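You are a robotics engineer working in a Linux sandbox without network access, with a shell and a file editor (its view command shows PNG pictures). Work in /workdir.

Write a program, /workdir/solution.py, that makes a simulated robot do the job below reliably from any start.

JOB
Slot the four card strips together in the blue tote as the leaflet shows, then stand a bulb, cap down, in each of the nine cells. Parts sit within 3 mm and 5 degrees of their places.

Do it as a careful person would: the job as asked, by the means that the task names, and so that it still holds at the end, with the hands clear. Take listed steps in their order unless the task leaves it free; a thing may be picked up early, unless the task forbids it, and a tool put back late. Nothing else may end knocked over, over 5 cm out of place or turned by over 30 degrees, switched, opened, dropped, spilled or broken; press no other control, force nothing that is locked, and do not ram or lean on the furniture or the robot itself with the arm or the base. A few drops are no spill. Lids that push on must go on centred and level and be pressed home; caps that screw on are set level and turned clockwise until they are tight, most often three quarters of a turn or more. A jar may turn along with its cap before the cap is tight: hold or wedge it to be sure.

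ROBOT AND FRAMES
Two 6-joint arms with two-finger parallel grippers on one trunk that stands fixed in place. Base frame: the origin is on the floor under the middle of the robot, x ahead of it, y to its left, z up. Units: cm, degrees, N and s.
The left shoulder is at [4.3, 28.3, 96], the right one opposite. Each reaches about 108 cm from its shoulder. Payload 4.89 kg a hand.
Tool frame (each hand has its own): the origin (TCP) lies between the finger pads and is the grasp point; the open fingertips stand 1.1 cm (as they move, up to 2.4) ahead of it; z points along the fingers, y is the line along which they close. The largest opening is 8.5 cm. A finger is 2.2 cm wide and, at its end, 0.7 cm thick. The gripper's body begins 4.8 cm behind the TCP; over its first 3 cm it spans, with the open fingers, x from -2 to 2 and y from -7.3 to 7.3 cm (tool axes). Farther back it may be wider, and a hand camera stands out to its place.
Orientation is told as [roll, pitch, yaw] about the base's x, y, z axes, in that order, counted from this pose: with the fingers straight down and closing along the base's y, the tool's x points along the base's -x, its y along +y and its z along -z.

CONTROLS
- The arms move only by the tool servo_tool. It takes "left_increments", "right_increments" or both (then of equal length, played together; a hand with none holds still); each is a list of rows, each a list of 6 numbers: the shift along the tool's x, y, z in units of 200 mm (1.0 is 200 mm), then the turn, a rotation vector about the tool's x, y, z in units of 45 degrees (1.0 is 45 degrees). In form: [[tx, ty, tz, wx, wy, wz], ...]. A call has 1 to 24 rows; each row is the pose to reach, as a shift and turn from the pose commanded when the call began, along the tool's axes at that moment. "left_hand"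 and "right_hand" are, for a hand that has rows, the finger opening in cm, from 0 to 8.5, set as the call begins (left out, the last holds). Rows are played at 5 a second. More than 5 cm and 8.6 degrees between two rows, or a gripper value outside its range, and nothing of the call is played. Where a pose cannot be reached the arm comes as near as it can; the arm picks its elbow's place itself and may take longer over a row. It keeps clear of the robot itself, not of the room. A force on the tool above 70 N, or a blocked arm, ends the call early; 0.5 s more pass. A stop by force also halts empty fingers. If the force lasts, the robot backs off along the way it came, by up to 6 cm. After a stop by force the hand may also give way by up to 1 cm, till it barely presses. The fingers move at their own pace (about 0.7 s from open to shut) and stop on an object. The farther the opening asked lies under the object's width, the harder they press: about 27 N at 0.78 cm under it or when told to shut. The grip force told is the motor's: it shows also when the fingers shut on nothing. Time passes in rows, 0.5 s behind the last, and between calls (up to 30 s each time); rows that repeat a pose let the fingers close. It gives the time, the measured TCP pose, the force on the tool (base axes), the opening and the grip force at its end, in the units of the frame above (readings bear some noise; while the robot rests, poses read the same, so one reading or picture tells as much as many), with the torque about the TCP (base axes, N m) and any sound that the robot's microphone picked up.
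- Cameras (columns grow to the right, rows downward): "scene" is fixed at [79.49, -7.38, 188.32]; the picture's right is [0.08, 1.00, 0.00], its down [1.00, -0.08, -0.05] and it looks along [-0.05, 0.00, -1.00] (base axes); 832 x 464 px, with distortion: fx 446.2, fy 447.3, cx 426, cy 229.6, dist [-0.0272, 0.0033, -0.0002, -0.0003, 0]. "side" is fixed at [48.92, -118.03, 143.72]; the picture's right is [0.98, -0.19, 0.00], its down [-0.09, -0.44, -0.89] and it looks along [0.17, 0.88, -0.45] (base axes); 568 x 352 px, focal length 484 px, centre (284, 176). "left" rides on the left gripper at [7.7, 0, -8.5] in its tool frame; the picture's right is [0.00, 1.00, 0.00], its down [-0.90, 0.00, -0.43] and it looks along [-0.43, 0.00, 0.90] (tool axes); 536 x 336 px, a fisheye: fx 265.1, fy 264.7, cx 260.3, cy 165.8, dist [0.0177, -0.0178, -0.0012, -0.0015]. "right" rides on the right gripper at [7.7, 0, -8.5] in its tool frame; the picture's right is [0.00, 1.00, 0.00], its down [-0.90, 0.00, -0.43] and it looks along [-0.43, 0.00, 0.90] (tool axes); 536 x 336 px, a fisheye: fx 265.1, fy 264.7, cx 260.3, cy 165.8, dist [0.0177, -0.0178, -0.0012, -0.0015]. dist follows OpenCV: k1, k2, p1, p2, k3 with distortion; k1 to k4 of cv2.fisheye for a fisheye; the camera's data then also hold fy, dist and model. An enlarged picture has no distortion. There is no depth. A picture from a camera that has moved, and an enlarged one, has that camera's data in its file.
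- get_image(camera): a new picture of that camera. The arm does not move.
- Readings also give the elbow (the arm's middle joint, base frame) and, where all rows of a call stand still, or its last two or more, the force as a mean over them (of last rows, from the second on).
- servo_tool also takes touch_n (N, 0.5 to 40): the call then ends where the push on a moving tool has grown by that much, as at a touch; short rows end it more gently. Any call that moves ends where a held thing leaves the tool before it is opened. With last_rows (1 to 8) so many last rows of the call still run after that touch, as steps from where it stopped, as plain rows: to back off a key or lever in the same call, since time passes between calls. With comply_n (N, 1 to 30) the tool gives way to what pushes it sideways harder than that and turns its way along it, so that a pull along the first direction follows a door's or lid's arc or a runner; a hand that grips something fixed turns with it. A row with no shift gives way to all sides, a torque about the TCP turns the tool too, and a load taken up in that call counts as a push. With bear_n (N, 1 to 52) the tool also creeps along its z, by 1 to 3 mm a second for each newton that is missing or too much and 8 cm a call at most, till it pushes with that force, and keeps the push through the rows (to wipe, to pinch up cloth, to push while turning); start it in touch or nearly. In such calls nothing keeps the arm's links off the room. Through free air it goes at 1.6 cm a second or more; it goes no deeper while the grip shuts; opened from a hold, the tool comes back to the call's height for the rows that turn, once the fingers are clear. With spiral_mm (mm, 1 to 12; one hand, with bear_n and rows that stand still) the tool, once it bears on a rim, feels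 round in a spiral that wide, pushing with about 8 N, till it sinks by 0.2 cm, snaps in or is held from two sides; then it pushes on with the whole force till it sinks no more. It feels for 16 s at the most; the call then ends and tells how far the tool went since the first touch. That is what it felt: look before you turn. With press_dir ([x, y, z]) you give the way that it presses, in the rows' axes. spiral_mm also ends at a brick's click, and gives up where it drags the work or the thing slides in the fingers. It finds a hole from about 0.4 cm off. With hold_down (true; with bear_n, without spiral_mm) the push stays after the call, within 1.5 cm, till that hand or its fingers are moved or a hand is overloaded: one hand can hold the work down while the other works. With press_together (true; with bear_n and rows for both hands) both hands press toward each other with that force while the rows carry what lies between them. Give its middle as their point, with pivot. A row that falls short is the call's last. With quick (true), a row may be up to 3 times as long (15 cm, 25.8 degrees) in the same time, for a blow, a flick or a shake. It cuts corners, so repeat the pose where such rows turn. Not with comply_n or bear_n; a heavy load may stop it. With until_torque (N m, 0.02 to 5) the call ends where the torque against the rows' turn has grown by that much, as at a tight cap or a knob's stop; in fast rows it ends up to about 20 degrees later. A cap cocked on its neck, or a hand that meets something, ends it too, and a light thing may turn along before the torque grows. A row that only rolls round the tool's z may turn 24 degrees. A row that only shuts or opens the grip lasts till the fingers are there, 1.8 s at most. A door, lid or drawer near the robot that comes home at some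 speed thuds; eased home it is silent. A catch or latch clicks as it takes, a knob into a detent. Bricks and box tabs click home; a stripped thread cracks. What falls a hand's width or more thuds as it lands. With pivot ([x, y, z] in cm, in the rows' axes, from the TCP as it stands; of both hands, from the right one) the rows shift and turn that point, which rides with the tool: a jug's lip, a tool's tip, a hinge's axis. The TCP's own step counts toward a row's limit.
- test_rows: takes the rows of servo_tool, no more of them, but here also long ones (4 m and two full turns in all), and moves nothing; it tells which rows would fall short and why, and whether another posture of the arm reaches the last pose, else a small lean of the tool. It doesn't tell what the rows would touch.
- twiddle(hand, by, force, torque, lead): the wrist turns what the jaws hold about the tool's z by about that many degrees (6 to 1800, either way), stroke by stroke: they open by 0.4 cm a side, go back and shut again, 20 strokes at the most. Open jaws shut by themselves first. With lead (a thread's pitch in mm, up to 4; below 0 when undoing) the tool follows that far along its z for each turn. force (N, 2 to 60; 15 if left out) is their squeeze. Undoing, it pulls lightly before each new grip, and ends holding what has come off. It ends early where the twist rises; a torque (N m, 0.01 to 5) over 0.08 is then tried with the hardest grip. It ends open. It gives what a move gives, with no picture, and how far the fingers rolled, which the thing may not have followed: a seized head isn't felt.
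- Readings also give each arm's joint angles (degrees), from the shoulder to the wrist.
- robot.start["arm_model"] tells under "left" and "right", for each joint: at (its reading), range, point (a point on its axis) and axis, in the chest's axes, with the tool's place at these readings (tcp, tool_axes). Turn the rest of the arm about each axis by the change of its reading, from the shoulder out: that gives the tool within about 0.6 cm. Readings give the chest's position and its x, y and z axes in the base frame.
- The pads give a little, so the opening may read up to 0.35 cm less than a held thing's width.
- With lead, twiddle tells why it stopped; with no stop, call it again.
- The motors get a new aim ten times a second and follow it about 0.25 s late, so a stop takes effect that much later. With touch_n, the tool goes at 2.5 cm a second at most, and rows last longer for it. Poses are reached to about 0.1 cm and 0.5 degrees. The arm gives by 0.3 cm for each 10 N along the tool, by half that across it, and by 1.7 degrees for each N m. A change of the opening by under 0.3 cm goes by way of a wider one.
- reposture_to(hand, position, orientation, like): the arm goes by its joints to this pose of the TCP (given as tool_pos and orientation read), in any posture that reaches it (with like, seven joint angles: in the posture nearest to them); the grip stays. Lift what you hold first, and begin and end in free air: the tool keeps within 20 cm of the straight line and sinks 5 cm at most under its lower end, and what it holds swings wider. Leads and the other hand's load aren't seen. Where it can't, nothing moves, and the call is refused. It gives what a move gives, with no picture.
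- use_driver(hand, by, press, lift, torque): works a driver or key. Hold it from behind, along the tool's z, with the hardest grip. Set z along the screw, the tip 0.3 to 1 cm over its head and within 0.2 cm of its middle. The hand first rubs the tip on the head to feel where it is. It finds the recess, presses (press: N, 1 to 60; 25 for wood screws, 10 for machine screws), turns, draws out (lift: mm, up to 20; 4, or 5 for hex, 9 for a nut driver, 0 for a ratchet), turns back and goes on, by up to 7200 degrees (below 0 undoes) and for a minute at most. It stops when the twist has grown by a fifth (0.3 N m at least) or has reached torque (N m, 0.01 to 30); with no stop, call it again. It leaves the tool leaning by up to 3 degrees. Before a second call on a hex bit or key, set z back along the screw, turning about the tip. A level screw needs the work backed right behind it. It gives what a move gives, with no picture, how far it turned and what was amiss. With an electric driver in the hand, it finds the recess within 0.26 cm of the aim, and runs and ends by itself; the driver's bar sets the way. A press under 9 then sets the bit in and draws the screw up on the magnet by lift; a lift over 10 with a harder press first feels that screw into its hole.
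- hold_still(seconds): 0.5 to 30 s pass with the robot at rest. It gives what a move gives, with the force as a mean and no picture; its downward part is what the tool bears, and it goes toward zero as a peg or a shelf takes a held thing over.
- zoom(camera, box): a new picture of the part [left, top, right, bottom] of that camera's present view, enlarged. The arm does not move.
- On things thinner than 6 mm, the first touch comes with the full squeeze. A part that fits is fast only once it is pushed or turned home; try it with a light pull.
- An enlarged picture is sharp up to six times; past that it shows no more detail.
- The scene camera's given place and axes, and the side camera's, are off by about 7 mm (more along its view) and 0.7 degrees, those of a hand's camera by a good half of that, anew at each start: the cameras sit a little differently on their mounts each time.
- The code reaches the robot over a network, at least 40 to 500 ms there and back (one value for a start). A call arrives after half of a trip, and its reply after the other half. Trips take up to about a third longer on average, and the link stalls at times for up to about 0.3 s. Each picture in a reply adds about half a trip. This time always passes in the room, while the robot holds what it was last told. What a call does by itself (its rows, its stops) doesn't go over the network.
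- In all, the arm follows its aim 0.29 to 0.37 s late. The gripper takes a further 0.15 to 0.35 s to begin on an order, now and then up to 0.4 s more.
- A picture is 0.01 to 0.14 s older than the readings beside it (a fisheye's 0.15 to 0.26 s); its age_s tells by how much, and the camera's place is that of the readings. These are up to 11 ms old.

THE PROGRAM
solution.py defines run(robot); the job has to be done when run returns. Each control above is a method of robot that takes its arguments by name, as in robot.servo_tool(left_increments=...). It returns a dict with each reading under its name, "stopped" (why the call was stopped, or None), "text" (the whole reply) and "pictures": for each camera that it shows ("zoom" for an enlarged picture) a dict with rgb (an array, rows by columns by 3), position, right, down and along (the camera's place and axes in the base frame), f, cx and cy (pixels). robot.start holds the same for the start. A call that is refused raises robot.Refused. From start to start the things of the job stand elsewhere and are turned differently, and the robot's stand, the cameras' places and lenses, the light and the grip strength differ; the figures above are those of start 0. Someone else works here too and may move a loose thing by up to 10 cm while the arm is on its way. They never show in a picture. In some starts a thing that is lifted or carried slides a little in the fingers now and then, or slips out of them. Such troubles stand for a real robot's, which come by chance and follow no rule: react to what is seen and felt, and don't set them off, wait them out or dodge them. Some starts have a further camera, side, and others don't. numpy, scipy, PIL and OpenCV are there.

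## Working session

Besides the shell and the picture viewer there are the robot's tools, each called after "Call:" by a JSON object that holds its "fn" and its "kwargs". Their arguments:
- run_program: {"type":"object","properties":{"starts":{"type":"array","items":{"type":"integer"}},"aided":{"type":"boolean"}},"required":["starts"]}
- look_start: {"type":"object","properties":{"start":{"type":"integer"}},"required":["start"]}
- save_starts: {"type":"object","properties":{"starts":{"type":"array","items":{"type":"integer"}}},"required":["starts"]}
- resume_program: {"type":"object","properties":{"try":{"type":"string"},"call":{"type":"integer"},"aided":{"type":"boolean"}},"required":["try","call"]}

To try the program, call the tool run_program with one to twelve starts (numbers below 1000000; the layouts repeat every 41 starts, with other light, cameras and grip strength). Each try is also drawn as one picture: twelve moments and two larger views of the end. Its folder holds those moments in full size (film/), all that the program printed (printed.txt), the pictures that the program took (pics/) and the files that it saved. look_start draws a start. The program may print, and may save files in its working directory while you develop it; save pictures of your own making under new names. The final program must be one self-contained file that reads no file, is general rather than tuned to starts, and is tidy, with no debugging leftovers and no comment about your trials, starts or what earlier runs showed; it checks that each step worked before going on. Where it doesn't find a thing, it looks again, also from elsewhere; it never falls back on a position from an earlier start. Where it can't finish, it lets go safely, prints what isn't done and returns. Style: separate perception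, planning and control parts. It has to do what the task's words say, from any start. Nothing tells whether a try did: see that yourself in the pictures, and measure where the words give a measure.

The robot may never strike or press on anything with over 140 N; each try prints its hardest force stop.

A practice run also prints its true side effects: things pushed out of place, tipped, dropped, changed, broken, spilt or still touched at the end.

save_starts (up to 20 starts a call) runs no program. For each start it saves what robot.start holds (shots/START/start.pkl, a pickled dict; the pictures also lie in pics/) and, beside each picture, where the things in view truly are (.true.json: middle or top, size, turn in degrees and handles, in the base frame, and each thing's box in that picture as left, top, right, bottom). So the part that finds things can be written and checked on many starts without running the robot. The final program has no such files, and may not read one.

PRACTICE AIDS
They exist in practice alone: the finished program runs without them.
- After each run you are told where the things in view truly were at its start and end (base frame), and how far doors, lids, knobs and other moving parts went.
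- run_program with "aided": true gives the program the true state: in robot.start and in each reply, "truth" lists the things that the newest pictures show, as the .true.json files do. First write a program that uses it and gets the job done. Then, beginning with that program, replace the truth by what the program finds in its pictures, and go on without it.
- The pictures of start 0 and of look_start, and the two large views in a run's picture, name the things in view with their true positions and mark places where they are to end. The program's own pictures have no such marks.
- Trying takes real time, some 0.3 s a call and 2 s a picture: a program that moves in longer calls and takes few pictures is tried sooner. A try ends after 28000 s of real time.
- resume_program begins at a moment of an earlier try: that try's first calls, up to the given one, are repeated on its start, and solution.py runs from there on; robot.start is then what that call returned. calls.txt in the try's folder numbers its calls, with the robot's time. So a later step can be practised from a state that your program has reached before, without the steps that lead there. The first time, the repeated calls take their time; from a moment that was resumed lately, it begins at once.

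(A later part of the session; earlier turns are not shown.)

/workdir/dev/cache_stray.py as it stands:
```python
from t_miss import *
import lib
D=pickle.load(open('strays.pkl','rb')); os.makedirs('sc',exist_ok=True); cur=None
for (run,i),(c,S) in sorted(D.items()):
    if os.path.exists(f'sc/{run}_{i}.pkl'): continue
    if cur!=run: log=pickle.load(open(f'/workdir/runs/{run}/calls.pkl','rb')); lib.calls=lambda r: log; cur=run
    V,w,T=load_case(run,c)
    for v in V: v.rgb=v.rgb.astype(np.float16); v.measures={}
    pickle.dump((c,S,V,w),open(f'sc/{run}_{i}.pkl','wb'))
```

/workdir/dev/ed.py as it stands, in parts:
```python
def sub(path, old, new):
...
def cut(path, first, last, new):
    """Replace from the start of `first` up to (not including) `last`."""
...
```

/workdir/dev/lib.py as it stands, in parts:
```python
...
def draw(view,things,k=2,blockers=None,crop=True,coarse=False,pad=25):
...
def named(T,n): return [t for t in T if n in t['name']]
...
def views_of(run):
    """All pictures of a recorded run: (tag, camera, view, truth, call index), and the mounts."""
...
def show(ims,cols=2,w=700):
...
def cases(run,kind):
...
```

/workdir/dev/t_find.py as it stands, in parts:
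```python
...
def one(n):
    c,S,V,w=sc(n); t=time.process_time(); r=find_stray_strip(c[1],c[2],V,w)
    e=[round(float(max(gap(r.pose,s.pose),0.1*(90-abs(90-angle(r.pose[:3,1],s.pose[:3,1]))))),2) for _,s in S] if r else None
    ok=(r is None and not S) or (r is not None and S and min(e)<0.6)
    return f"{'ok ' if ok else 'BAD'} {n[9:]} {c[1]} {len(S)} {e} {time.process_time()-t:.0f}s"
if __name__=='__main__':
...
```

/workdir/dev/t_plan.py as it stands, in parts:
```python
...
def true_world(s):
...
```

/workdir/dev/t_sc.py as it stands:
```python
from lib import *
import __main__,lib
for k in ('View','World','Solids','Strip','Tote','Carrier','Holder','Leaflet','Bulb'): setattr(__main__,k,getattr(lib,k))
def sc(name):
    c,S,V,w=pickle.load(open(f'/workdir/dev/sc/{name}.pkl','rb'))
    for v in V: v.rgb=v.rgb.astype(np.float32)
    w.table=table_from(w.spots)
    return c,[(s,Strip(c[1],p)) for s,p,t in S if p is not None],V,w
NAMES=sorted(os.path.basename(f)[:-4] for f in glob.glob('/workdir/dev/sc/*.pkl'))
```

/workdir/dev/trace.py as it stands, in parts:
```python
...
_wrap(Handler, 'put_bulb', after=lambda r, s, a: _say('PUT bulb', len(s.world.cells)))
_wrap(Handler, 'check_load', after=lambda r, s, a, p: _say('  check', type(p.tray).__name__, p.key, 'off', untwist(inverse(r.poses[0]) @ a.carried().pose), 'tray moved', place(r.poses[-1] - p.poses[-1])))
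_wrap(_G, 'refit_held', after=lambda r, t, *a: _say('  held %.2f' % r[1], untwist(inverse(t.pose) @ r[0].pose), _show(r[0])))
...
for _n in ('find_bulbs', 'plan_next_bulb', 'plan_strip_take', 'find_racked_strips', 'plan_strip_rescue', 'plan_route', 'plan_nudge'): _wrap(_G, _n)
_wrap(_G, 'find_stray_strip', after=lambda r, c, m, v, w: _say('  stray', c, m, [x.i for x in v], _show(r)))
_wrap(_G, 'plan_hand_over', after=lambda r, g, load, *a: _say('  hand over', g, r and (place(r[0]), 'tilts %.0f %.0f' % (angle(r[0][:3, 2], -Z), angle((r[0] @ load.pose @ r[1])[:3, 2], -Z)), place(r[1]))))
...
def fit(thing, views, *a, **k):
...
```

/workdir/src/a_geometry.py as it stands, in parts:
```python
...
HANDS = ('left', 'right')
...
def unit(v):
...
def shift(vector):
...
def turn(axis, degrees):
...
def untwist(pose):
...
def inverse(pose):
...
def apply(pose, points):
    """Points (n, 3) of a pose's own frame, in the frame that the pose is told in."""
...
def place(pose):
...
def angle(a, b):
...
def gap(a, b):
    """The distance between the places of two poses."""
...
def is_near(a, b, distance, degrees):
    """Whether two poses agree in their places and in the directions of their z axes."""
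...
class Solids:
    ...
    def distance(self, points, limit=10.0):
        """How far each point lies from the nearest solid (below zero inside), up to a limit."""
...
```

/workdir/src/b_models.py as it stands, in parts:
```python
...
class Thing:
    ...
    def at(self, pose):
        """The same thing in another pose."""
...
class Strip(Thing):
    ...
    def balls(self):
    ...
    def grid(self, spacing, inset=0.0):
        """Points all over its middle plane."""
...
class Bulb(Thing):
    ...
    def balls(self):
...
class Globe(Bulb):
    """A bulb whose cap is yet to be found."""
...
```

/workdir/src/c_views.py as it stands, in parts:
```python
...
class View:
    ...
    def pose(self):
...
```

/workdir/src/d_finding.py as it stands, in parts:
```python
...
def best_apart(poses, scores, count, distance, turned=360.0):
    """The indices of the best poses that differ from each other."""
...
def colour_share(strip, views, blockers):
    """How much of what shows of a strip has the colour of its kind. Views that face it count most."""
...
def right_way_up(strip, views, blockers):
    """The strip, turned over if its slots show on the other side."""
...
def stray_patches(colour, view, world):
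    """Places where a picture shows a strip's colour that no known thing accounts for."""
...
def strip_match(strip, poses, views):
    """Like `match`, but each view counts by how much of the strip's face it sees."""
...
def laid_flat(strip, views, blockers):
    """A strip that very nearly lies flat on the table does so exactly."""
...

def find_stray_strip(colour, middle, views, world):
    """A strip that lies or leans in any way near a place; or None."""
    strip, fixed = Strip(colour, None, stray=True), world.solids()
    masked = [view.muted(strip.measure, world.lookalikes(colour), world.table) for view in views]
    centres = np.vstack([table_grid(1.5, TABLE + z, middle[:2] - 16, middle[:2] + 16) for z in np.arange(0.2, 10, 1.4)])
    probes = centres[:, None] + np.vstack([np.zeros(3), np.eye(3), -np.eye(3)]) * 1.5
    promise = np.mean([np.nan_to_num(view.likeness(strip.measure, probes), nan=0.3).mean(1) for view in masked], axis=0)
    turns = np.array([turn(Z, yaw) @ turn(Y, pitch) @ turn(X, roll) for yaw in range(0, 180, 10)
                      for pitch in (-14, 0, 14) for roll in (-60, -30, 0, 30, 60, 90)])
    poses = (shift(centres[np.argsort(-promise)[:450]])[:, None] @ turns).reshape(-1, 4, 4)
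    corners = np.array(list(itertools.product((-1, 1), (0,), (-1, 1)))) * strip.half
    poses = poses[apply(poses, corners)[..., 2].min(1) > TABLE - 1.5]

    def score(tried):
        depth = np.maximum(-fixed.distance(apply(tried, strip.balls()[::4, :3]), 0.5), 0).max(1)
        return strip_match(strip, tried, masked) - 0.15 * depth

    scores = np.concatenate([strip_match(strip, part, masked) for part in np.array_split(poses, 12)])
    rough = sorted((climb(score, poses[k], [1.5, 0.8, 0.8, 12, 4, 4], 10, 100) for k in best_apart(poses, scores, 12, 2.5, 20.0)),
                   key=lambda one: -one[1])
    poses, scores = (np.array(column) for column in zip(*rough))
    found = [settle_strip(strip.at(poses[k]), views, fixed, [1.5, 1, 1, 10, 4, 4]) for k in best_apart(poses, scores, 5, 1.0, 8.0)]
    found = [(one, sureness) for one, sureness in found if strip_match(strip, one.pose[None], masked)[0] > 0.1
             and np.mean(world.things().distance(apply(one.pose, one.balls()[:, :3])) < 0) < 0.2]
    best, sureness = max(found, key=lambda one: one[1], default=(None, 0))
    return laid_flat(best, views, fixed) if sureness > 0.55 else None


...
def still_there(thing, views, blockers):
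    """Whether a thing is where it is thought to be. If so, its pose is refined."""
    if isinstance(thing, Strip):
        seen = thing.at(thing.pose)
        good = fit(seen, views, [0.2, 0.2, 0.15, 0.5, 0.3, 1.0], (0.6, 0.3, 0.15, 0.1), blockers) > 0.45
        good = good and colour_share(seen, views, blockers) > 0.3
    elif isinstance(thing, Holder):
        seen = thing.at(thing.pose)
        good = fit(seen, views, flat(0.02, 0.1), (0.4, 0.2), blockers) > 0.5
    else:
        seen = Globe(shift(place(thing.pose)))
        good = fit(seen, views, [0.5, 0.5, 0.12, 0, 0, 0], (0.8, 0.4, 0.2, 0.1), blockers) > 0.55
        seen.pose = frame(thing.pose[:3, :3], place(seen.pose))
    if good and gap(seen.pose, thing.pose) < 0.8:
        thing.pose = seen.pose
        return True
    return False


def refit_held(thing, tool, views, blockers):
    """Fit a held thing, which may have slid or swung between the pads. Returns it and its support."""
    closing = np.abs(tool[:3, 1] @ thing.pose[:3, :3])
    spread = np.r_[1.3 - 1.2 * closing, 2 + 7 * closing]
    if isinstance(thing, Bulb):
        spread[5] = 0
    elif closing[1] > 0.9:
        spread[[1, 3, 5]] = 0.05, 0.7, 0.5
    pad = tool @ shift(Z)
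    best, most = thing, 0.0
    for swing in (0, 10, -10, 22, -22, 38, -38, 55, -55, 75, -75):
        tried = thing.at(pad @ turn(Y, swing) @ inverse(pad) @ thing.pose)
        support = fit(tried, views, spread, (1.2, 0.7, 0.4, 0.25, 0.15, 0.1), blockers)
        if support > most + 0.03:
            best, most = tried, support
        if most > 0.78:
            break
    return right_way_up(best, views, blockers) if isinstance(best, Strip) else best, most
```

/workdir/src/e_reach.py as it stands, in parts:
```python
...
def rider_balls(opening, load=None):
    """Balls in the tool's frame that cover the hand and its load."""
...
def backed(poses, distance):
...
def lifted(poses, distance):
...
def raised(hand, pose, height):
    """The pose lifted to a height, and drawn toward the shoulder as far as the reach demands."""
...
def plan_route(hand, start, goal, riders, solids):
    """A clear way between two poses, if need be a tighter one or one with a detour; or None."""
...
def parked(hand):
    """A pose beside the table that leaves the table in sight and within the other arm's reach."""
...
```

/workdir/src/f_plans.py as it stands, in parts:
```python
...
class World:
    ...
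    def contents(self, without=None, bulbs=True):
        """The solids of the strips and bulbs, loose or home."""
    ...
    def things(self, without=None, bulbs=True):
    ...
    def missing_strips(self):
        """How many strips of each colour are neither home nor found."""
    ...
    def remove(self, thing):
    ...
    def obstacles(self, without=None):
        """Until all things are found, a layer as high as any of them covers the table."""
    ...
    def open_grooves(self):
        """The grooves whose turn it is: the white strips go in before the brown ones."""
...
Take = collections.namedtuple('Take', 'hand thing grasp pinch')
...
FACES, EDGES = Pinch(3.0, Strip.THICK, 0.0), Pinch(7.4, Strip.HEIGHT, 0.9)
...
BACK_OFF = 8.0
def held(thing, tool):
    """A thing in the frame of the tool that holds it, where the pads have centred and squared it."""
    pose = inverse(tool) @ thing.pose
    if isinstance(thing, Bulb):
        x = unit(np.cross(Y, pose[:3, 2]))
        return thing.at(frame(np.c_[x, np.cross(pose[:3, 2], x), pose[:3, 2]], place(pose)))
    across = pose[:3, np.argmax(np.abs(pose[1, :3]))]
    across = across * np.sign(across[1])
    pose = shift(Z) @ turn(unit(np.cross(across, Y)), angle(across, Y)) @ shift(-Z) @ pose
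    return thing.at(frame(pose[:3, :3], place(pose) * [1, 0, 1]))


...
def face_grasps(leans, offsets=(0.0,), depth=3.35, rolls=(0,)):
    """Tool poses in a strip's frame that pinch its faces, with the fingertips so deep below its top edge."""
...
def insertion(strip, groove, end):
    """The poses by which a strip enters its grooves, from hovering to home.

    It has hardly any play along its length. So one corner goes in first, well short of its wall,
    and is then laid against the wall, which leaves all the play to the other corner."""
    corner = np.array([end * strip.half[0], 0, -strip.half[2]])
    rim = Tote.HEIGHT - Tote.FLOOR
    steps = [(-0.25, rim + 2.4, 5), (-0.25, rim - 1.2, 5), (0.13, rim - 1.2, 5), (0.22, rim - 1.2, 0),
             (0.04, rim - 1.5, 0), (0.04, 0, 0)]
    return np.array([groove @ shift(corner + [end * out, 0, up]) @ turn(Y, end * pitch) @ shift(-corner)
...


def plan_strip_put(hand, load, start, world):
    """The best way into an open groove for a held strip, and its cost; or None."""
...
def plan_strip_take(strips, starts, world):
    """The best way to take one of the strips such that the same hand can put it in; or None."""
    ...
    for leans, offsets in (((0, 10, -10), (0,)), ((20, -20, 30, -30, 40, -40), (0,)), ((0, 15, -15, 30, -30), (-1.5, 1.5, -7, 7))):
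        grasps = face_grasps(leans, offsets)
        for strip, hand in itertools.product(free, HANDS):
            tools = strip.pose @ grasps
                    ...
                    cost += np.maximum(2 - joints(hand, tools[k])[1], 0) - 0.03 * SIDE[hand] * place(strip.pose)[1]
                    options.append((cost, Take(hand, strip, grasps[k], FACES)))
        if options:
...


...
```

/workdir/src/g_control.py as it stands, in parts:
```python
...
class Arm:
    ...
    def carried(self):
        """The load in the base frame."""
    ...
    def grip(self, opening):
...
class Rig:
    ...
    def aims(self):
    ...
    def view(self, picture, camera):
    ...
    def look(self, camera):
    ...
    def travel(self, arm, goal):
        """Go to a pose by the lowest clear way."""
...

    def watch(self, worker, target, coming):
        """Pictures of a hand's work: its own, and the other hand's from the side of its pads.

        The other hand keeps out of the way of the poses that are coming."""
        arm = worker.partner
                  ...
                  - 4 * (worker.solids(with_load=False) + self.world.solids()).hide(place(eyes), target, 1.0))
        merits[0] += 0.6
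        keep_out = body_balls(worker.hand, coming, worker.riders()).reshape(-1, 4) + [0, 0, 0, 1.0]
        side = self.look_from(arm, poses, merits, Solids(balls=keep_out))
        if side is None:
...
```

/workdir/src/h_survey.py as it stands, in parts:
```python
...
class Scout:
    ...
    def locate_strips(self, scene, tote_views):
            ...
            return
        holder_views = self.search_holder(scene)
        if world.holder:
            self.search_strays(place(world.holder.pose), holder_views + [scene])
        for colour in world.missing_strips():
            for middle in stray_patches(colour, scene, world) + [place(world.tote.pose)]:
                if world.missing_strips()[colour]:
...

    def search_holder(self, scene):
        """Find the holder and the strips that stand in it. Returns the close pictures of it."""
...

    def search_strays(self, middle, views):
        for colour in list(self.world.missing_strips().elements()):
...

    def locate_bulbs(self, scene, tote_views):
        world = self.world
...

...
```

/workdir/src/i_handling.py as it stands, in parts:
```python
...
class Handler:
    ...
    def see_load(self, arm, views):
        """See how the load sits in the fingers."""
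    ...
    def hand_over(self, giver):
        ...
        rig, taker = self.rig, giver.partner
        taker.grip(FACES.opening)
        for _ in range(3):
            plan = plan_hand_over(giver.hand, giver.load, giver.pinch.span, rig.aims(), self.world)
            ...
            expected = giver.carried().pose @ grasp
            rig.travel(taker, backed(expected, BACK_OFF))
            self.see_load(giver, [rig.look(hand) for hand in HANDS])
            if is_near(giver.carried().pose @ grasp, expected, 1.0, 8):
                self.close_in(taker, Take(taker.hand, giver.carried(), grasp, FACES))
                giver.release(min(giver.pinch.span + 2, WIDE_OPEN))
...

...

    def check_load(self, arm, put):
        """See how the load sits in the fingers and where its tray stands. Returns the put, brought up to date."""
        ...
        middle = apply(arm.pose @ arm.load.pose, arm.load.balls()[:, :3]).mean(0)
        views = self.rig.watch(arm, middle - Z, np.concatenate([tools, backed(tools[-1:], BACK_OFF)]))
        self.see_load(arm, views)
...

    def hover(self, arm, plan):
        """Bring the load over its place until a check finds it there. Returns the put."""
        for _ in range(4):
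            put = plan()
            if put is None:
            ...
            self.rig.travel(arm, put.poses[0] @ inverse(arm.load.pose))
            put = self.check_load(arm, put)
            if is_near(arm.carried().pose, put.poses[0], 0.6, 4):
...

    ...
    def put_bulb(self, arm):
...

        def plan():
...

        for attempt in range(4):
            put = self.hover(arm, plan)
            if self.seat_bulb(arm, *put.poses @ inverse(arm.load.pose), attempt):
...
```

View /workdir/view/m.png

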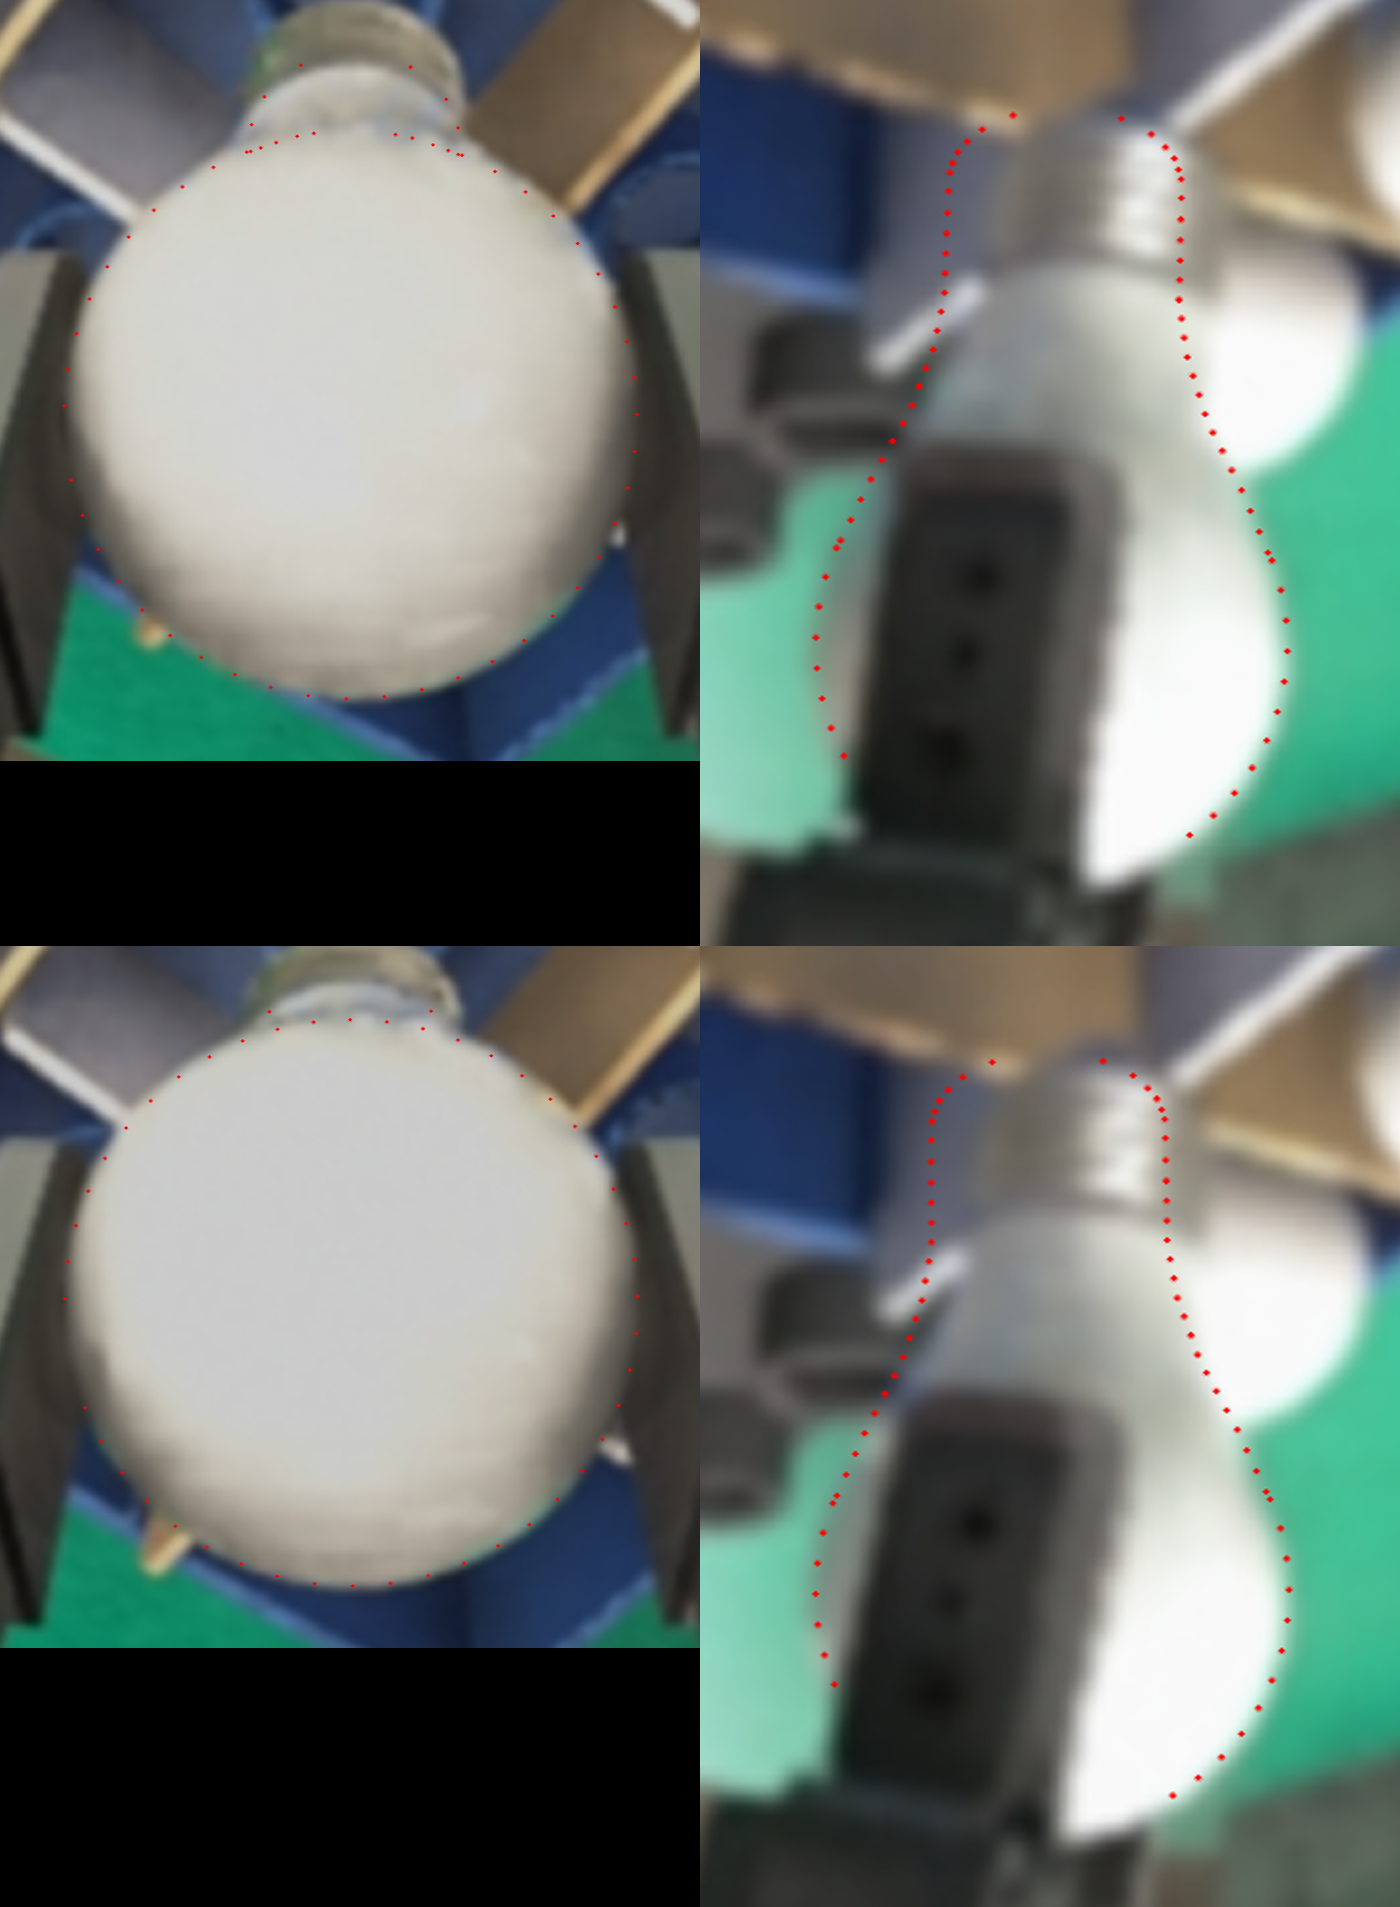

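```bash
cd /workdir/dev; cat > cache_held.py <<'E'
from lib import *
os.makedirs('hc',exist_ok=True)
for run in sys.argv[1:]:
    for i,t,tool,V,B,T in cases(run,'held'):
        for v in V: v.rgb=v.rgb.astype(np.float16)
        pickle.dump((t,tool,V,B,T),open(f'hc/{type(t).__name__}_{run}_{i}.pkl','wb'))
E
python3 cache_held.py 014_start{2,3,6,15,26,34,38,13} 011_start{1,24} 010_start0 013_start{0,1,10,24,36}; ls hc | cut -d_ -f1 | uniq -c
cat > t_hc.py <<'E'
from t_sc import *
def hc(n):
    t,tool,V,B,T=pickle.load(open(f'/workdir/dev/hc/{n}.pkl','rb'))
    for v in V: v.rgb=v.rgb.astype(np.float32)
    return t,tool,V,B,T
def names(k): return sorted((os.path.basename(f)[:-4] for f in glob.glob(f'/workdir/dev/hc/{k}*.pkl')),key=lambda n:(n.rsplit('_',1)[0],int(n.rsplit('_',1)[1])))
def err(t,T):
    if isinstance(t,Strip): c=place(t.pose); T=named(T,t.colour)
    else: c=place(t.pose)-1.97*t.pose[:3,2]; T=named(T,'pearl')
    if not T: return np.full(3,np.nan),np.nan
    b=min(T,key=lambda b:np.linalg.norm(c-b['centre'])); return c-b['centre'],angle(t.pose[:3,2],Z)-b['tilt']
def one(n):
    t,tool,V,B,T=hc(n); t0=time.process_time(); r,s=refit_held(t,tool,V,B); return n,err(t,T),err(r,T),s,untwist(inverse(t.pose)@r.pose),time.process_time()-t0
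if __name__=='__main__':
    from multiprocessing import Pool
    R=Pool(2).map(one,names(sys.argv[1]),1)
    for n,a,b,s,d,_ in R:
        if max(np.linalg.norm(a[0]),np.linalg.norm(b[0]))>float(sys.argv[2]) or max(abs(a[1]),abs(b[1]))>2.2 or s<.6: print(n.split('_',1)[1].replace('start',''),'nom',a[0],'%.0f'%a[1],'fit',b[0],'%.0f'%b[1],'sup %.2f'%s,'swing %.1f'%d[4])
    print(len(R),'rms',np.sqrt(np.nanmean([b[0]**2 for _,_,b,*_ in R],0)),np.sqrt(np.nanmean([b[1]**2 for _,_,b,*_ in R])),'t',np.mean([r[-1] for r in R]))
E
OMP_NUM_THREADS=1 python3 t_hc.py Bulb 0.35
```

```text
     97 Bulb
     72 Strip
010_0_336 nom [ 0.08 -0.07 -0.52] -1 fit [-0.05  0.13  0.06] -1 sup 0.81 swing -0.5
011_1_214 nom [ 0.03 -0.05 -0.76] -1 fit [-0.12  0.08  0.11] -0 sup 0.83 swing 0.6
011_24_203 nom [ 0.04 -0.03 -0.07] -3 fit [0.06 0.17 0.03] -2 sup 0.85 swing 0.6
011_24_295 nom [0.12 0.17 0.53] 15 fit [ 0.15 -0.04 -0.14] 1 sup 0.90 swing 14.3
014_15_182 nom [-0.01  0.07 -0.11] -3 fit [-0.11  0.11  0.02] -0 sup 0.94 swing -0.5
014_15_201 nom [-0.09  0.16 -0.11] 0 fit [-0.39 -0.04 -0.03] 8 sup 0.83 swing -8.0
014_15_204 nom [-0.43 -0.05 -0.06] -8 fit [-0.39 -0.06 -0.06] -7 sup 0.80 swing 1.0
014_15_219 nom [-0.27 -0.05 -0.06] -5 fit [-0.36 -0.08 -0.04] -2 sup 0.80 swing -2.4
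014_15_234 nom [-0.34  0.03  0.03] -5 fit [-0.39  0.01  0.03] -3 sup 0.84 swing -1.9
014_15_249 nom [-0.34 -0.   -0.01] -5 fit [-0.37  0.   -0.02] -4 sup 0.86 swing -0.9
014_15_272 nom [-0.31 -0.03 -0.02] -5 fit [-0.12  0.06  0.05] -1 sup 0.89 swing 4.7
014_15_344 nom [-0.06 -0.09 -0.06] -1 fit [-0.27 -0.09  0.03] 5 sup 0.67 swing 5.3
014_15_349 nom [-0.04  0.23 -0.05] -5 fit [-0.08  0.08 -0.  ] -0 sup 0.91 swing -5.9
014_34_245 nom [ 0.11  0.06 -0.04] -2 fit [ 0.01 -0.08 -0.  ] -1 sup 0.88 swing 0.6
014_34_315 nom [ 0.05  0.04 -0.03] -2 fit [-0.04  0.02  0.04] -1 sup 0.76 swing 1.2
014_38_258 nom [ 0.22  0.14 -0.08] -3 fit [ 0.01 -0.06  0.07] -2 sup 0.90 swing 0.5
014_38_284 nom [ 0.12 -0.01 -0.67] 0 fit [ 0.07 -0.1   0.02] 0 sup 0.83 swing -0.2
97 rms [0.13 0.08 0.06] 1.4558117835160365 t 0.27379249632989694
```

```bash
cd /workdir/dev; python3 - <<'E'
from ed import *
cut('d_','def refit_held(',None,'''def shifted_in_hand(thing, tool, swings, slides=((0, 0, 0),)):
    """The poses of a held thing after it has swung about the pads and slid between them."""
    pad = tool @ shift(Z)
    moves = (shift(slides)[:, None] @ turn(Y, swings)).reshape(-1, 4, 4)
    return pad @ moves @ inverse(pad) @ thing.pose


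def refit_held_bulb(bulb, tool, views, blockers):
    """Fit a held bulb. It is taken to have swung in the fingers only if that fits clearly better."""
    globe = Globe(bulb.pose)
    fit(globe, views, [1, 0.1, 1, 0, 0, 0], (1.2, 0.7, 0.4, 0.2), blockers)
    best = bulb.at(globe.pose)
    most = fit(best, views, [0.2, 0.1, 0.2, 1, 3, 0], (0.15, 0.15, 0.1), blockers) + 0.03
    for swing in (5, -5, 12, -12, 22, -22, 35, -35, 50, -50, 70, -70):
        tried = bulb.at(globe.pose @ turn(Y, swing))
        support = fit(tried, views, [0.2, 0.1, 0.2, 1, 9, 0], (0.6, 0.4, 0.25, 0.15, 0.1), blockers)
        if support > most + 0.02:
            best, most = tried, support
    return best, most


def refit_held_strip(strip, tool, views, blockers):
    """Fit a held strip, and judge the fit by the views that show its face."""
    closing = np.abs(tool[:3, 1] @ strip.pose[:3, :3])
    spread = np.r_[1.3 - 1.2 * closing, 2 + 7 * closing]
    if closing[1] > 0.9:
        spread[[1, 3, 5]] = 0.05, 0.7, 0.5
    facing = [view for view in views if abs(unit(place(view.pose) - place(tool)) @ strip.pose[:3, 1]) > 0.25]
    slides = [(x, 0, z) for x, z in itertools.product(np.arange(-3.5, 3.6, 0.7), repeat=2)]
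    poses = shifted_in_hand(strip, tool, np.arange(-80, 81, 4), slides)
    scores = strip_match(strip, poses, views) - 0.01 * gap(poses, strip.pose)
    best, most = strip, 0.0
    for pose in [strip.pose, *poses[best_apart(poses, scores, 5, 1.0, 6.0)]]:
        tried = strip.at(pose)
        fit(tried, views, spread, (1.0, 0.6, 0.4, 0.25, 0.15, 0.1), blockers)
        support = fit(tried, facing, np.zeros(6), (0.12,), blockers)
        if support > most + 0.03:
            best, most = tried, support
    return right_way_up(best, views, blockers), most


def refit_held(thing, tool, views, blockers):
    """Fit a held thing, which may have slid or swung between the pads. Returns it and its support."""
    return (refit_held_bulb if isinstance(thing, Bulb) else refit_held_strip)(thing, tool, views, blockers)
''')
sub('d_','''        good = fit(seen, views, [0.2, 0.2, 0.15, 0.5, 0.3, 1.0], (0.6, 0.3, 0.15, 0.1), blockers) > 0.45
        good = good and colour_share(seen, views, blockers) > 0.3
''','''        support = fit(seen, views, [0.2, 0.2, 0.15, 0.5, 0.3, 1.0], (0.6, 0.3, 0.15, 0.1), blockers)
        good = support > (0.45 if colour_share(seen, views, blockers) > 0.3 else 0.7)
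''')
E
OMP_NUM_THREADS=1 python3 t_hc.py Bulb 0.35; OMP_NUM_THREADS=1 python3 t_hc.py Strip 0.4
```

```text
010_0_336 nom [ 0.08 -0.07 -0.52] -1 fit [-0.05  0.14  0.06] -1 sup 0.85 swing -0.5
011_1_214 nom [ 0.03 -0.05 -0.76] -1 fit [1.3  0.91 0.7 ] 64 sup 0.59 swing -64.7
011_24_203 nom [ 0.04 -0.03 -0.07] -3 fit [0.04 0.19 0.03] -2 sup 0.88 swing 0.7
011_24_295 nom [0.12 0.17 0.53] 15 fit [ 0.15 -0.03 -0.15] 1 sup 0.88 swing 14.3
014_15_182 nom [-0.01  0.07 -0.11] -3 fit [-0.14  0.06  0.01] -2 sup 0.90 swing -0.8
014_15_204 nom [-0.43 -0.05 -0.06] -8 fit [-0.39 -0.06 -0.06] -7 sup 0.84 swing 0.7
014_15_219 nom [-0.27 -0.05 -0.06] -5 fit [-0.33 -0.07 -0.04] -4 sup 0.84 swing -1.3
014_15_234 nom [-0.34  0.03  0.03] -5 fit [-0.38  0.01  0.03] -3 sup 0.87 swing -1.8
014_15_249 nom [-0.34 -0.   -0.01] -5 fit [-0.37 -0.   -0.02] -4 sup 0.90 swing -0.9
014_15_272 nom [-0.31 -0.03 -0.02] -5 fit [-0.13  0.04  0.05] -1 sup 0.94 swing 4.0
014_15_349 nom [-0.04  0.23 -0.05] -5 fit [-0.08  0.08 -0.01] -1 sup 0.94 swing -5.4
014_34_245 nom [ 0.11  0.06 -0.04] -2 fit [-0.   -0.13 -0.01] -2 sup 0.89 swing -0.4
014_34_315 nom [ 0.05  0.04 -0.03] -2 fit [-0.03  0.02  0.04] -1 sup 0.77 swing 1.2
014_38_258 nom [ 0.22  0.14 -0.08] -3 fit [-0.03 -0.08  0.04] -2 sup 0.92 swing 1.1
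014_38_284 nom [ 0.12 -0.01 -0.67] 0 fit [ 0.07 -0.1   0.01] 0 sup 0.87 swing -0.2
97 rms [0.18 0.13 0.09] 6.576408580494712 t 1.371119492814433
010_0_59 nom [-0.04  0.11  0.61] -0 fit [-0.08  0.08  0.04] -0 sup 0.95 swing 0.0
010_0_84 nom [ 0.35  0.08 -0.08] -9 fit [-0.05  0.06  0.  ] 0 sup 0.93 swing 9.0
010_0_107 nom [-0.03 -0.93  0.12] 0 fit [-0.09  0.14  0.1 ] 0 sup 0.82 swing 0.1
013_0_222 nom [-0.03  0.02  0.  ] -0 fit [-0.24  0.43 -0.02] -1 sup 0.91 swing 0.0
013_10_315 nom [0.05 0.13 0.62] -0 fit [0.02 0.02 0.13] -0 sup 0.84 swing -0.2
014_2_62 nom [ 0.31 -0.02  2.11] -0 fit [-0.12  0.05 -0.05] -0 sup 0.95 swing -0.0
014_2_65 nom [-0.03 -0.04  0.91] -1 fit [-0.11  0.01  0.  ] -0 sup 0.88 swing 0.8
014_26_86 nom [0.21 0.04 2.92] 0 fit [-0.11 -0.09  0.02] 0 sup 0.93 swing 0.0
014_26_98 nom [-1.08  1.84  1.85] -21 fit [-1.08  1.84  1.85] -21 sup 0.00 swing 0.0
014_26_103 nom [ 0.04 -0.59  0.56] -11 fit [ 0.04 -0.59  0.56] -11 sup 0.00 swing 0.0
014_26_114 nom [-1.01 -0.08 -0.24] -6 fit [0.01 0.02 0.01] 0 sup 0.93 swing -16.1
72 rms [0.15 0.24 0.24] 2.8069304781790323 t 1.1264468900277782
```

```bash
cd /workdir/dev; python3 - <<'E'
from t_hc import *
t,tool,V,B,T=hc('Bulb_011_start1_214'); ims=[]
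for R in ((1.2,.7,.4,.2),(1.2,1.0,.7,.4,.25,.15)):
  for dz in (0,.7,-.7):
    g=Globe(lifted(t.pose,dz)); s=fit(g,V,[1,.1,1,0,0,0],R,B); print(dz,s,place(g.pose-t.pose))
g=Globe(t.pose); fit(g,V,[1,.1,1,0,0,0],(1.2,.7,.4,.2),B)
show([draw(v,[g],3,B) for v in V],2,500)
E
```

```text
0 0.31645569620253167 [-0.01 -0.03  0.05]
0.7 0.5416666666666666 [-0.1   0.08  0.87]
-0.7 0.29069767441860467 [-0.07 -0.01 -1.02]
0 0.4375 [-0.04 -0.07  0.27]
0.7 0.676056338028169 [-0.14  0.14  0.87]
-0.7 0.29069767441860467 [-0.04 -0.02 -1.05]
```

```bash
cd /workdir/dev; python3 - <<'E'
from ed import *
cut('d_','def refit_held_bulb(','def refit_held_strip(','''def refit_held_bulb(bulb, tool, views, blockers):
    """Fit a held bulb. It is taken to have swung in the fingers only if that fits clearly better."""
    slid = max((bulb.at(shift(slide * Z) @ bulb.pose) for slide in (0, 0.7, -0.7)),
               key=lambda one: fit(one, views, [1, 0.1, 1, 0.3, 0.3, 0], (1.0, 0.6, 0.3, 0.15), blockers))
    best = slid.at(slid.pose)
    most = fit(best, views, [0.2, 0.1, 0.2, 1, 3, 0], (0.15, 0.15, 0.1), blockers) + 0.03
    for swing in (5, -5, 12, -12, 22, -22, 35, -35, 50, -50, 70, -70):
        tried = slid.at(slid.pose @ turn(Y, swing))
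        support = fit(tried, views, [0.5, 0.1, 0.5, 1, 9, 0], (0.6, 0.4, 0.25, 0.15, 0.1), blockers)
        if support > most + 0.02:
            best, most = tried, support
    return best, most


''')
sub('d_','def refit_held_bulb(bulb, tool, views, blockers):','def refit_held_bulb(bulb, views, blockers):')
cut('d_','def shifted_in_hand(','def refit_held_bulb(','')
sub('d_','''    poses = shifted_in_hand(strip, tool, np.arange(-80, 81, 4), slides)
''','''    pad = tool @ shift(Z)
    poses = pad @ (shift(slides)[:, None] @ turn(Y, np.arange(-80, 81, 4))).reshape(-1, 4, 4) @ inverse(pad) @ strip.pose
''')
sub('d_','''    return (refit_held_bulb if isinstance(thing, Bulb) else refit_held_strip)(thing, tool, views, blockers)
''','''    if isinstance(thing, Bulb):
        return refit_held_bulb(thing, views, blockers)
    return refit_held_strip(thing, tool, views, blockers)
''')
E
OMP_NUM_THREADS=1 python3 t_hc.py Bulb 0.35
```

```text
010_0_336 nom [ 0.08 -0.07 -0.52] -1 fit [-0.05  0.15  0.05] -1 sup 0.83 swing -0.5
011_1_214 nom [ 0.03 -0.05 -0.76] -1 fit [-0.13  0.09  0.11] -0 sup 0.87 swing 0.4
011_24_203 nom [ 0.04 -0.03 -0.07] -3 fit [0.04 0.18 0.03] -2 sup 0.89 swing 0.7
011_24_295 nom [0.12 0.17 0.53] 15 fit [ 0.15 -0.03 -0.15] 1 sup 0.89 swing 14.3
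014_15_182 nom [-0.01  0.07 -0.11] -3 fit [-0.14  0.06  0.01] -2 sup 0.89 swing -0.8
014_15_204 nom [-0.43 -0.05 -0.06] -8 fit [-0.39 -0.06 -0.06] -7 sup 0.83 swing 0.7
014_15_219 nom [-0.27 -0.05 -0.06] -5 fit [-0.33 -0.07 -0.04] -4 sup 0.84 swing -1.3
014_15_234 nom [-0.34  0.03  0.03] -5 fit [-0.38  0.01  0.03] -3 sup 0.84 swing -1.6
014_15_249 nom [-0.34 -0.   -0.01] -5 fit [-0.37 -0.   -0.02] -4 sup 0.89 swing -0.9
014_15_272 nom [-0.31 -0.03 -0.02] -5 fit [-0.12  0.04  0.06] -1 sup 0.94 swing 3.9
014_15_349 nom [-0.04  0.23 -0.05] -5 fit [-0.08  0.07 -0.03] -1 sup 0.92 swing -5.3
014_34_245 nom [ 0.11  0.06 -0.04] -2 fit [ 0.   -0.12 -0.01] -2 sup 0.89 swing -0.3
014_34_315 nom [ 0.05  0.04 -0.03] -2 fit [-0.03  0.02  0.05] -1 sup 0.80 swing 0.9
014_38_258 nom [ 0.22  0.14 -0.08] -3 fit [-0.04 -0.09  0.06] -2 sup 0.97 swing 1.0
014_38_284 nom [ 0.12 -0.01 -0.67] 0 fit [ 0.07 -0.1   0.02] 0 sup 0.87 swing -0.2
97 rms [0.12 0.09 0.06] 1.1906390517137933 t 1.5294213962989691
```

```bash
cd /workdir/dev; python3 - <<'E'
from ed import *
sub('f_',"steps = [(-0.25, rim + 2.4, 5),","steps = [(-0.25, rim + 4.0, 5),")
sub('f_',"        grasps = face_grasps(leans, offsets)\n","        grasps = np.concatenate([face_grasps(leans, offsets, depth) for depth in (4.0, 3.35)])\n")
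sub('f_',"""                    options.append((cost, Take(hand, strip, grasps[k], FACES)))""","""                    options.append((cost + place(grasps[k])[2], Take(hand, strip, grasps[k], FACES)))""")
# a new viewpoint when a check is repeated
sub('g_','def watch(self, worker, target, coming):','def watch(self, worker, target, coming, anew=False):')
sub('g_','''        The other hand keeps out of the way of the poses that are coming."""''','''        The other hand keeps out of the way of the poses that are coming. To look anew, it changes its place."""''')
sub('g_','''        merits[0] += 0.6
''','''        merits[0] += 0.6
        merits -= 3 * anew * (angle(sights, sights[0]) < 30)
''')
sub('i_','def check_load(self, arm, put):','def check_load(self, arm, put, anew):')
sub('i_','backed(tools[-1:], BACK_OFF)]))','backed(tools[-1:], BACK_OFF)]), anew)')
sub('i_','def hover(self, arm, plan):','def hover(self, arm, plan, anew):')
sub('i_','''        for _ in range(4):
            put = plan()''','''        for attempt in range(4):
            put = plan()''')
sub('i_','put = self.check_load(arm, put)','put = self.check_load(arm, put, anew and not attempt)')
sub('i_','''        for _ in range(4):
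            put = self.hover(arm, lambda: (plan_strip_put(arm.hand, arm.load, arm.aim, world) or [None])[0])''','''        for attempt in range(4):
            put = self.hover(arm, lambda: (plan_strip_put(arm.hand, arm.load, arm.aim, world) or [None])[0], attempt > 0)''')
sub('i_','put = self.hover(arm, plan)','put = self.hover(arm, plan, attempt > 0)')
sub('i_','''        taker.grip(FACES.opening)
        for _ in range(3):''','''        for _ in range(3):''')
sub('i_','''            rig.travel(taker, backed(expected, BACK_OFF))
            self.see_load(giver, [rig.look(hand) for hand in HANDS])
            if is_near(giver.carried().pose @ grasp, expected, 1.0, 8):
''','''            self.see_load(giver, rig.watch(giver, place(giver.carried().pose), offer[None]))
            if is_near(giver.carried().pose @ grasp, expected, 1.0, 8):
                taker.grip(FACES.opening)
                rig.travel(taker, backed(giver.carried().pose @ grasp, BACK_OFF))
''')
sub('d_','''    found = [(one, sureness) for one, sureness in found if strip_match(strip, one.pose[None], masked)[0] > 0.1
             and np.mean(world.things().distance(apply(one.pose, one.balls()[:, :3])) < 0) < 0.2]
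    best, sureness = max(found, key=lambda one: one[1], default=(None, 0))
    return laid_flat(best, views, fixed) if sureness > 0.55 else None
''','''    return max(((laid_flat(one, views, fixed), sureness) for one, sureness in found
                if strip_match(strip, one.pose[None], masked)[0] > 0.1 and has_own_room(one, world)),
               key=lambda one: one[1], default=(None, 0.0))
''')
sub('d_','''    """A strip that lies or leans in any way near a place; or None."""''','''    """A strip that lies or leans in any way near a place, and how sure it is."""''')
sub('d_','''def find_stray_strip(''','''def has_own_room(strip, world):
    """Whether a strip stays outside of the things that are known already."""
    points = apply(strip.pose, strip.grid(0.5))
    return (np.mean(world.things().distance(points) < 0) < 0.2
            and np.mean(world.contents(bulbs=False).distance(points) < 0) < 0.05)


def find_stray_strip(''')
cut('h_','''        holder_views = self.search_holder(scene)''','''    def search_holder(''','''        holder_views = self.search_holder(scene)
        for colour in list(world.missing_strips().elements()):
            self.search_stray(colour, scene, holder_views)

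''')
cut('h_','''    def search_strays(''','''    def locate_bulbs(''','''    def search_stray(self, colour, scene, holder_views):
        """Look for a strip at the holder, wherever its colour shows, and at the tote."""
        world = self.world
        places = [(place(world.holder.pose), holder_views)] if world.holder else []
        places += [(middle, []) for middle in stray_patches(colour, scene, world) + [place(world.tote.pose)]]
        best, most = [], 0.55
        for middle, views in places:
            if most < 0.7:
                views = views or self.views_of(middle + 2 * Z, 32, 3, 40)
                strip, sureness = find_stray_strip(colour, middle, views + [scene], world)
                if sureness > most:
                    best, most = [strip], sureness
        world.strips += best

''')
E
sed -i "s/\[x.i for x in v\], _show(r)))/[x.i for x in v], _show(r[0]) if r[1] > .55 else 'None', '%.2f' % r[1]))/; s/_wrap(Handler, 'check_load', after=lambda r, s, a, p:/_wrap(Handler, 'check_load', after=lambda r, s, a, p, n:/" trace.py
sed -i 's/r=find_stray_strip(c\[1\],c\[2\],V,w)/r,su=find_stray_strip(c[1],c[2],V,w); r=r if su>.55 else None/; s/{len(S)} {e}/{len(S)} {e} {su:.2f}/' t_find.py
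python3 mk_stray.py 014_start26; python3 cache_stray.py; OMP_NUM_THREADS=1 python3 t_find.py 26_141 10_94 10_124 10_154 10_233 1_218 1_117 0_51 36_247 24_169;  cat t_plan.py
```

```text
014_start26 141 brown found []
014_start26 162 brown found []
014_start26 183 brown found []
ok  0_51 white 1 [0.01] 0.81 16s
ok  10_124 white 1 [0.01] 0.92 16s
ok  10_154 white 1 [0.01] 0.89 15s
ok  10_233 brown 1 [0.08] 0.80 13s
ok  10_94 white 1 [0.04] 0.89 17s
ok  1_117 white 1 [0.01] 0.87 13s
ok  1_218 brown 1 [0.01] 0.95 16s
ok  24_169 brown 1 [0.01] 0.96 16s
ok  36_247 brown 1 [0.02] 0.91 17s
BAD 26_141 brown 0 [] 0.69 16s
9 of 10
from lib import *
def true_world(s):
    T=truth(s); w=World(); v=View(start(s)['pictures']['scene'],np.zeros(6))
    t=named(T,'tote')[0]; w.tote=Tote(standing(*t['centre'][:2],t['yaw']))
    t=named(T,'carrier'); w.carrier=Carrier(standing(*t[0]['centre'][:2],t[0]['yaw'])) if t else find_standing(Carrier(None),[v],range(-45,45,10))
    S=named(T,'partition'); w.strips=[Strip(t['name'].split()[0],standing(*t['centre'][:2],t['yaw'],t['centre'][2])) for t in S]
    w.holder=Holder(standing(*np.mean([t['centre'] for t in S],0)[:2],S[0]['yaw']))
    w.leaflet=find_standing(Leaflet(None),[v],range(-60,61,10)); w.spots=find_spots(v)
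    for t in named(T,'pearl'):
        R=turn(Z,t['yaw'])@turn(Y,t['tilt']); w.bulbs.append(Bulb(frame(R[:3,:3],np.array(t['centre'])+1.97*R[:3,2])))
    w.surveyed=True; return w
def dry(w):
    aims={h:parked(h) for h in HANDS}; out=[]
    def go(h,goal,riders,tag):
        r=plan_route(h,aims[h],goal,riders,w.obstacles())
        if r is None: out.append('NOROUTE-'+tag+str(joints(h,aims[h])[0].round())+str(joints(h,goal)[0].round()))
        aims[h]=goal
    for i in range(25):
        if not w.left_to_do(): break
        if w.open_grooves(): take=plan_strip_take([s for s in w.strips if s.colour==w.open_grooves()[0][0]],aims,w)
        else: take=plan_next_bulb(aims,w)
        if take is None: out.append('NOTAKE'); break
        h=take.hand; tool=take.thing.pose@take.grasp; go(h,backed(tool,BACK_OFF),hand_balls(take.pinch.opening),'take'); w.remove(take.thing); load=held(take.thing,tool); aims[h]=raised(h,tool,place(tool)[2]+3)
        riders=np.vstack([hand_balls(4.8 if isinstance(load,Bulb) else .3),Solids(balls=load.balls()).moved(load.pose).balls])
        if isinstance(load,Strip): put=plan_strip_put(h,load,aims[h],w)[0]
        else: put=next(filter(None,(plan_bulb_put(k,h,load,aims[h],w) for k in BULB_LEANS)))
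        go(h,put.poses[0]@inverse(load.pose),riders,'put'); aims[h]=backed(put.poses[-1]@inverse(load.pose),BACK_OFF)
        if isinstance(load,Strip): w.grooves.add(put.key)
        else: w.add_bulb(load.at(put.poses[-1]))
        out.append(f"{h[0]}{angle(-take.grasp[:3,2],Z):.0f}"+('' if put.tray is w.tote else 'C' if put.tray else 'T'))
    return ' '.join(out)
if __name__=='__main__':
    for s in map(int,sys.argv[1:]):
        t=time.time(); print(s,dry(true_world(s)),round(time.time()-t),flush=True)
```

```bash
cd /workdir/dev; python3 - <<'E'
from ed import *
sub('h_',"if most < 0.7:","if most < 0.78:")
E
sed -i 's/w.spots=find_spots(v)/w.table,w.spots=find_table(v)/' t_plan.py
cat > t_strips_plan.py <<'E'
from t_plan import *
from multiprocessing import Pool
def one(s):
    w=true_world(s); aims={h:parked(h) for h in HANDS}; out=[]
    while w.open_grooves():
        take=plan_strip_take([s for s in w.strips if s.colour==w.open_grooves()[0][0]],aims,w)
        if take is None: out.append('NOTAKE'); break
        h=take.hand; tool=take.thing.pose@take.grasp; w.remove(take.thing); load=held(take.thing,tool); a=raised(h,tool,place(tool)[2]+3)
        put=plan_strip_put(h,load,a,w)[0]; r=plan_route(h,a,put.poses[0]@inverse(load.pose),rider_balls(.3,load),w.obstacles())
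        aims[h]=backed(put.poses[-1]@inverse(load.pose),BACK_OFF); w.grooves.add(put.key)
        out.append(f"{h[0]}{angle(-take.grasp[:3,2],Z):.0f}/{place(take.grasp)[2]:.1f}"+('NOROUTE' if r is None else ''))
    return f"{s}:"+' '.join(out)
if __name__=='__main__':
    R=Pool(2).map(one,range(41),1); print('\n'.join(r for r in R if r.count('l0/1.7')!=4)); print(sum(r.count('l0/1.7')==4 for r in R))
E
OMP_NUM_THREADS=1 python3 t_strips_plan.py
```

```text
0:l0/2.4 l0/2.4 l0/1.7 l0/1.7
1:l0/2.4 l0/2.4 l0/1.7 l0/1.7
2:l0/2.4 l0/2.4 l0/1.7 l0/1.7
3:l0/2.4 l0/2.4 l0/1.7 l0/1.7
4:l0/2.4 l0/2.4 l0/1.7 l0/1.7
5:l0/2.4 l0/2.4 l0/1.7 l0/1.7
6:l0/2.4 l0/2.4 l10/1.7 l0/1.7
7:l0/2.4 l0/2.4 l0/1.7 l0/1.7
8:l0/1.7 l0/2.4 l0/1.7 l0/1.7
9:l0/2.4 l0/2.4 l0/1.7 l0/1.7
10:l0/2.4 l0/2.4 l0/1.7 l0/1.7
11:l0/2.4 l0/2.4 l0/1.7 l0/1.7
12:l0/2.4 l0/2.4 l0/1.7 l0/1.7
13:l0/2.4 l0/2.4 l0/1.7 l0/1.7
14:l0/1.7 l0/2.4 l0/1.7 l0/1.7
15:l0/2.4 l0/2.4 l0/1.7 l0/1.7
16:l0/2.4 l0/2.4 l0/1.7 l0/1.7
17:l0/2.4 l0/2.4 l0/1.7 l0/1.7
18:l0/2.4 l0/2.4 l0/1.7 l0/1.7
19:l0/2.4 l0/2.4 l0/1.7 l0/1.7
20:l0/2.4 l0/2.4 l0/1.7 l0/1.7
21:l10/2.4 l10/2.4 l0/1.7 r30/1.7
22:l0/2.4 l0/2.4 l0/1.7 l0/1.7
23:l0/2.4 l0/2.4 l0/1.7 l0/1.7
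24:l10/2.4 l0/2.4 l0/1.7 l0/1.7
25:l0/2.4 l0/2.4 l0/1.7 l0/1.7
26:l0/2.4 l0/2.4 l0/1.7 l0/1.7
27:l0/2.4 l0/2.4 l0/1.7 l0/1.7
28:l0/2.4 l0/2.4 l0/1.7 l0/1.7
29:l10/2.4 l0/2.4 l0/1.7 l0/1.7
30:l0/2.4 l0/2.4 l0/1.7 l0/1.7
31:l10/2.4 l0/2.4 l0/1.7 l10/1.7
32:l0/2.4 l0/2.4 l0/1.7 l0/1.7
33:l10/2.4 l0/2.4 l10/1.7 l0/1.7
34:l0/2.4 l0/2.4 l10/1.7 l0/1.7
35:l0/2.4 l0/2.4 l0/1.7 l0/1.7
36:l0/2.4 l0/2.4 l0/1.7 l0/1.7
37:l0/2.4 l0/2.4 l0/1.7 l0/1.7
38:l0/2.4 l0/2.4 l0/1.7 l0/1.7
39:l0/2.4 l0/2.4 l0/1.7 l0/1.7
40:l0/2.4 l0/2.4 l0/1.7 l0/1.7
0
```

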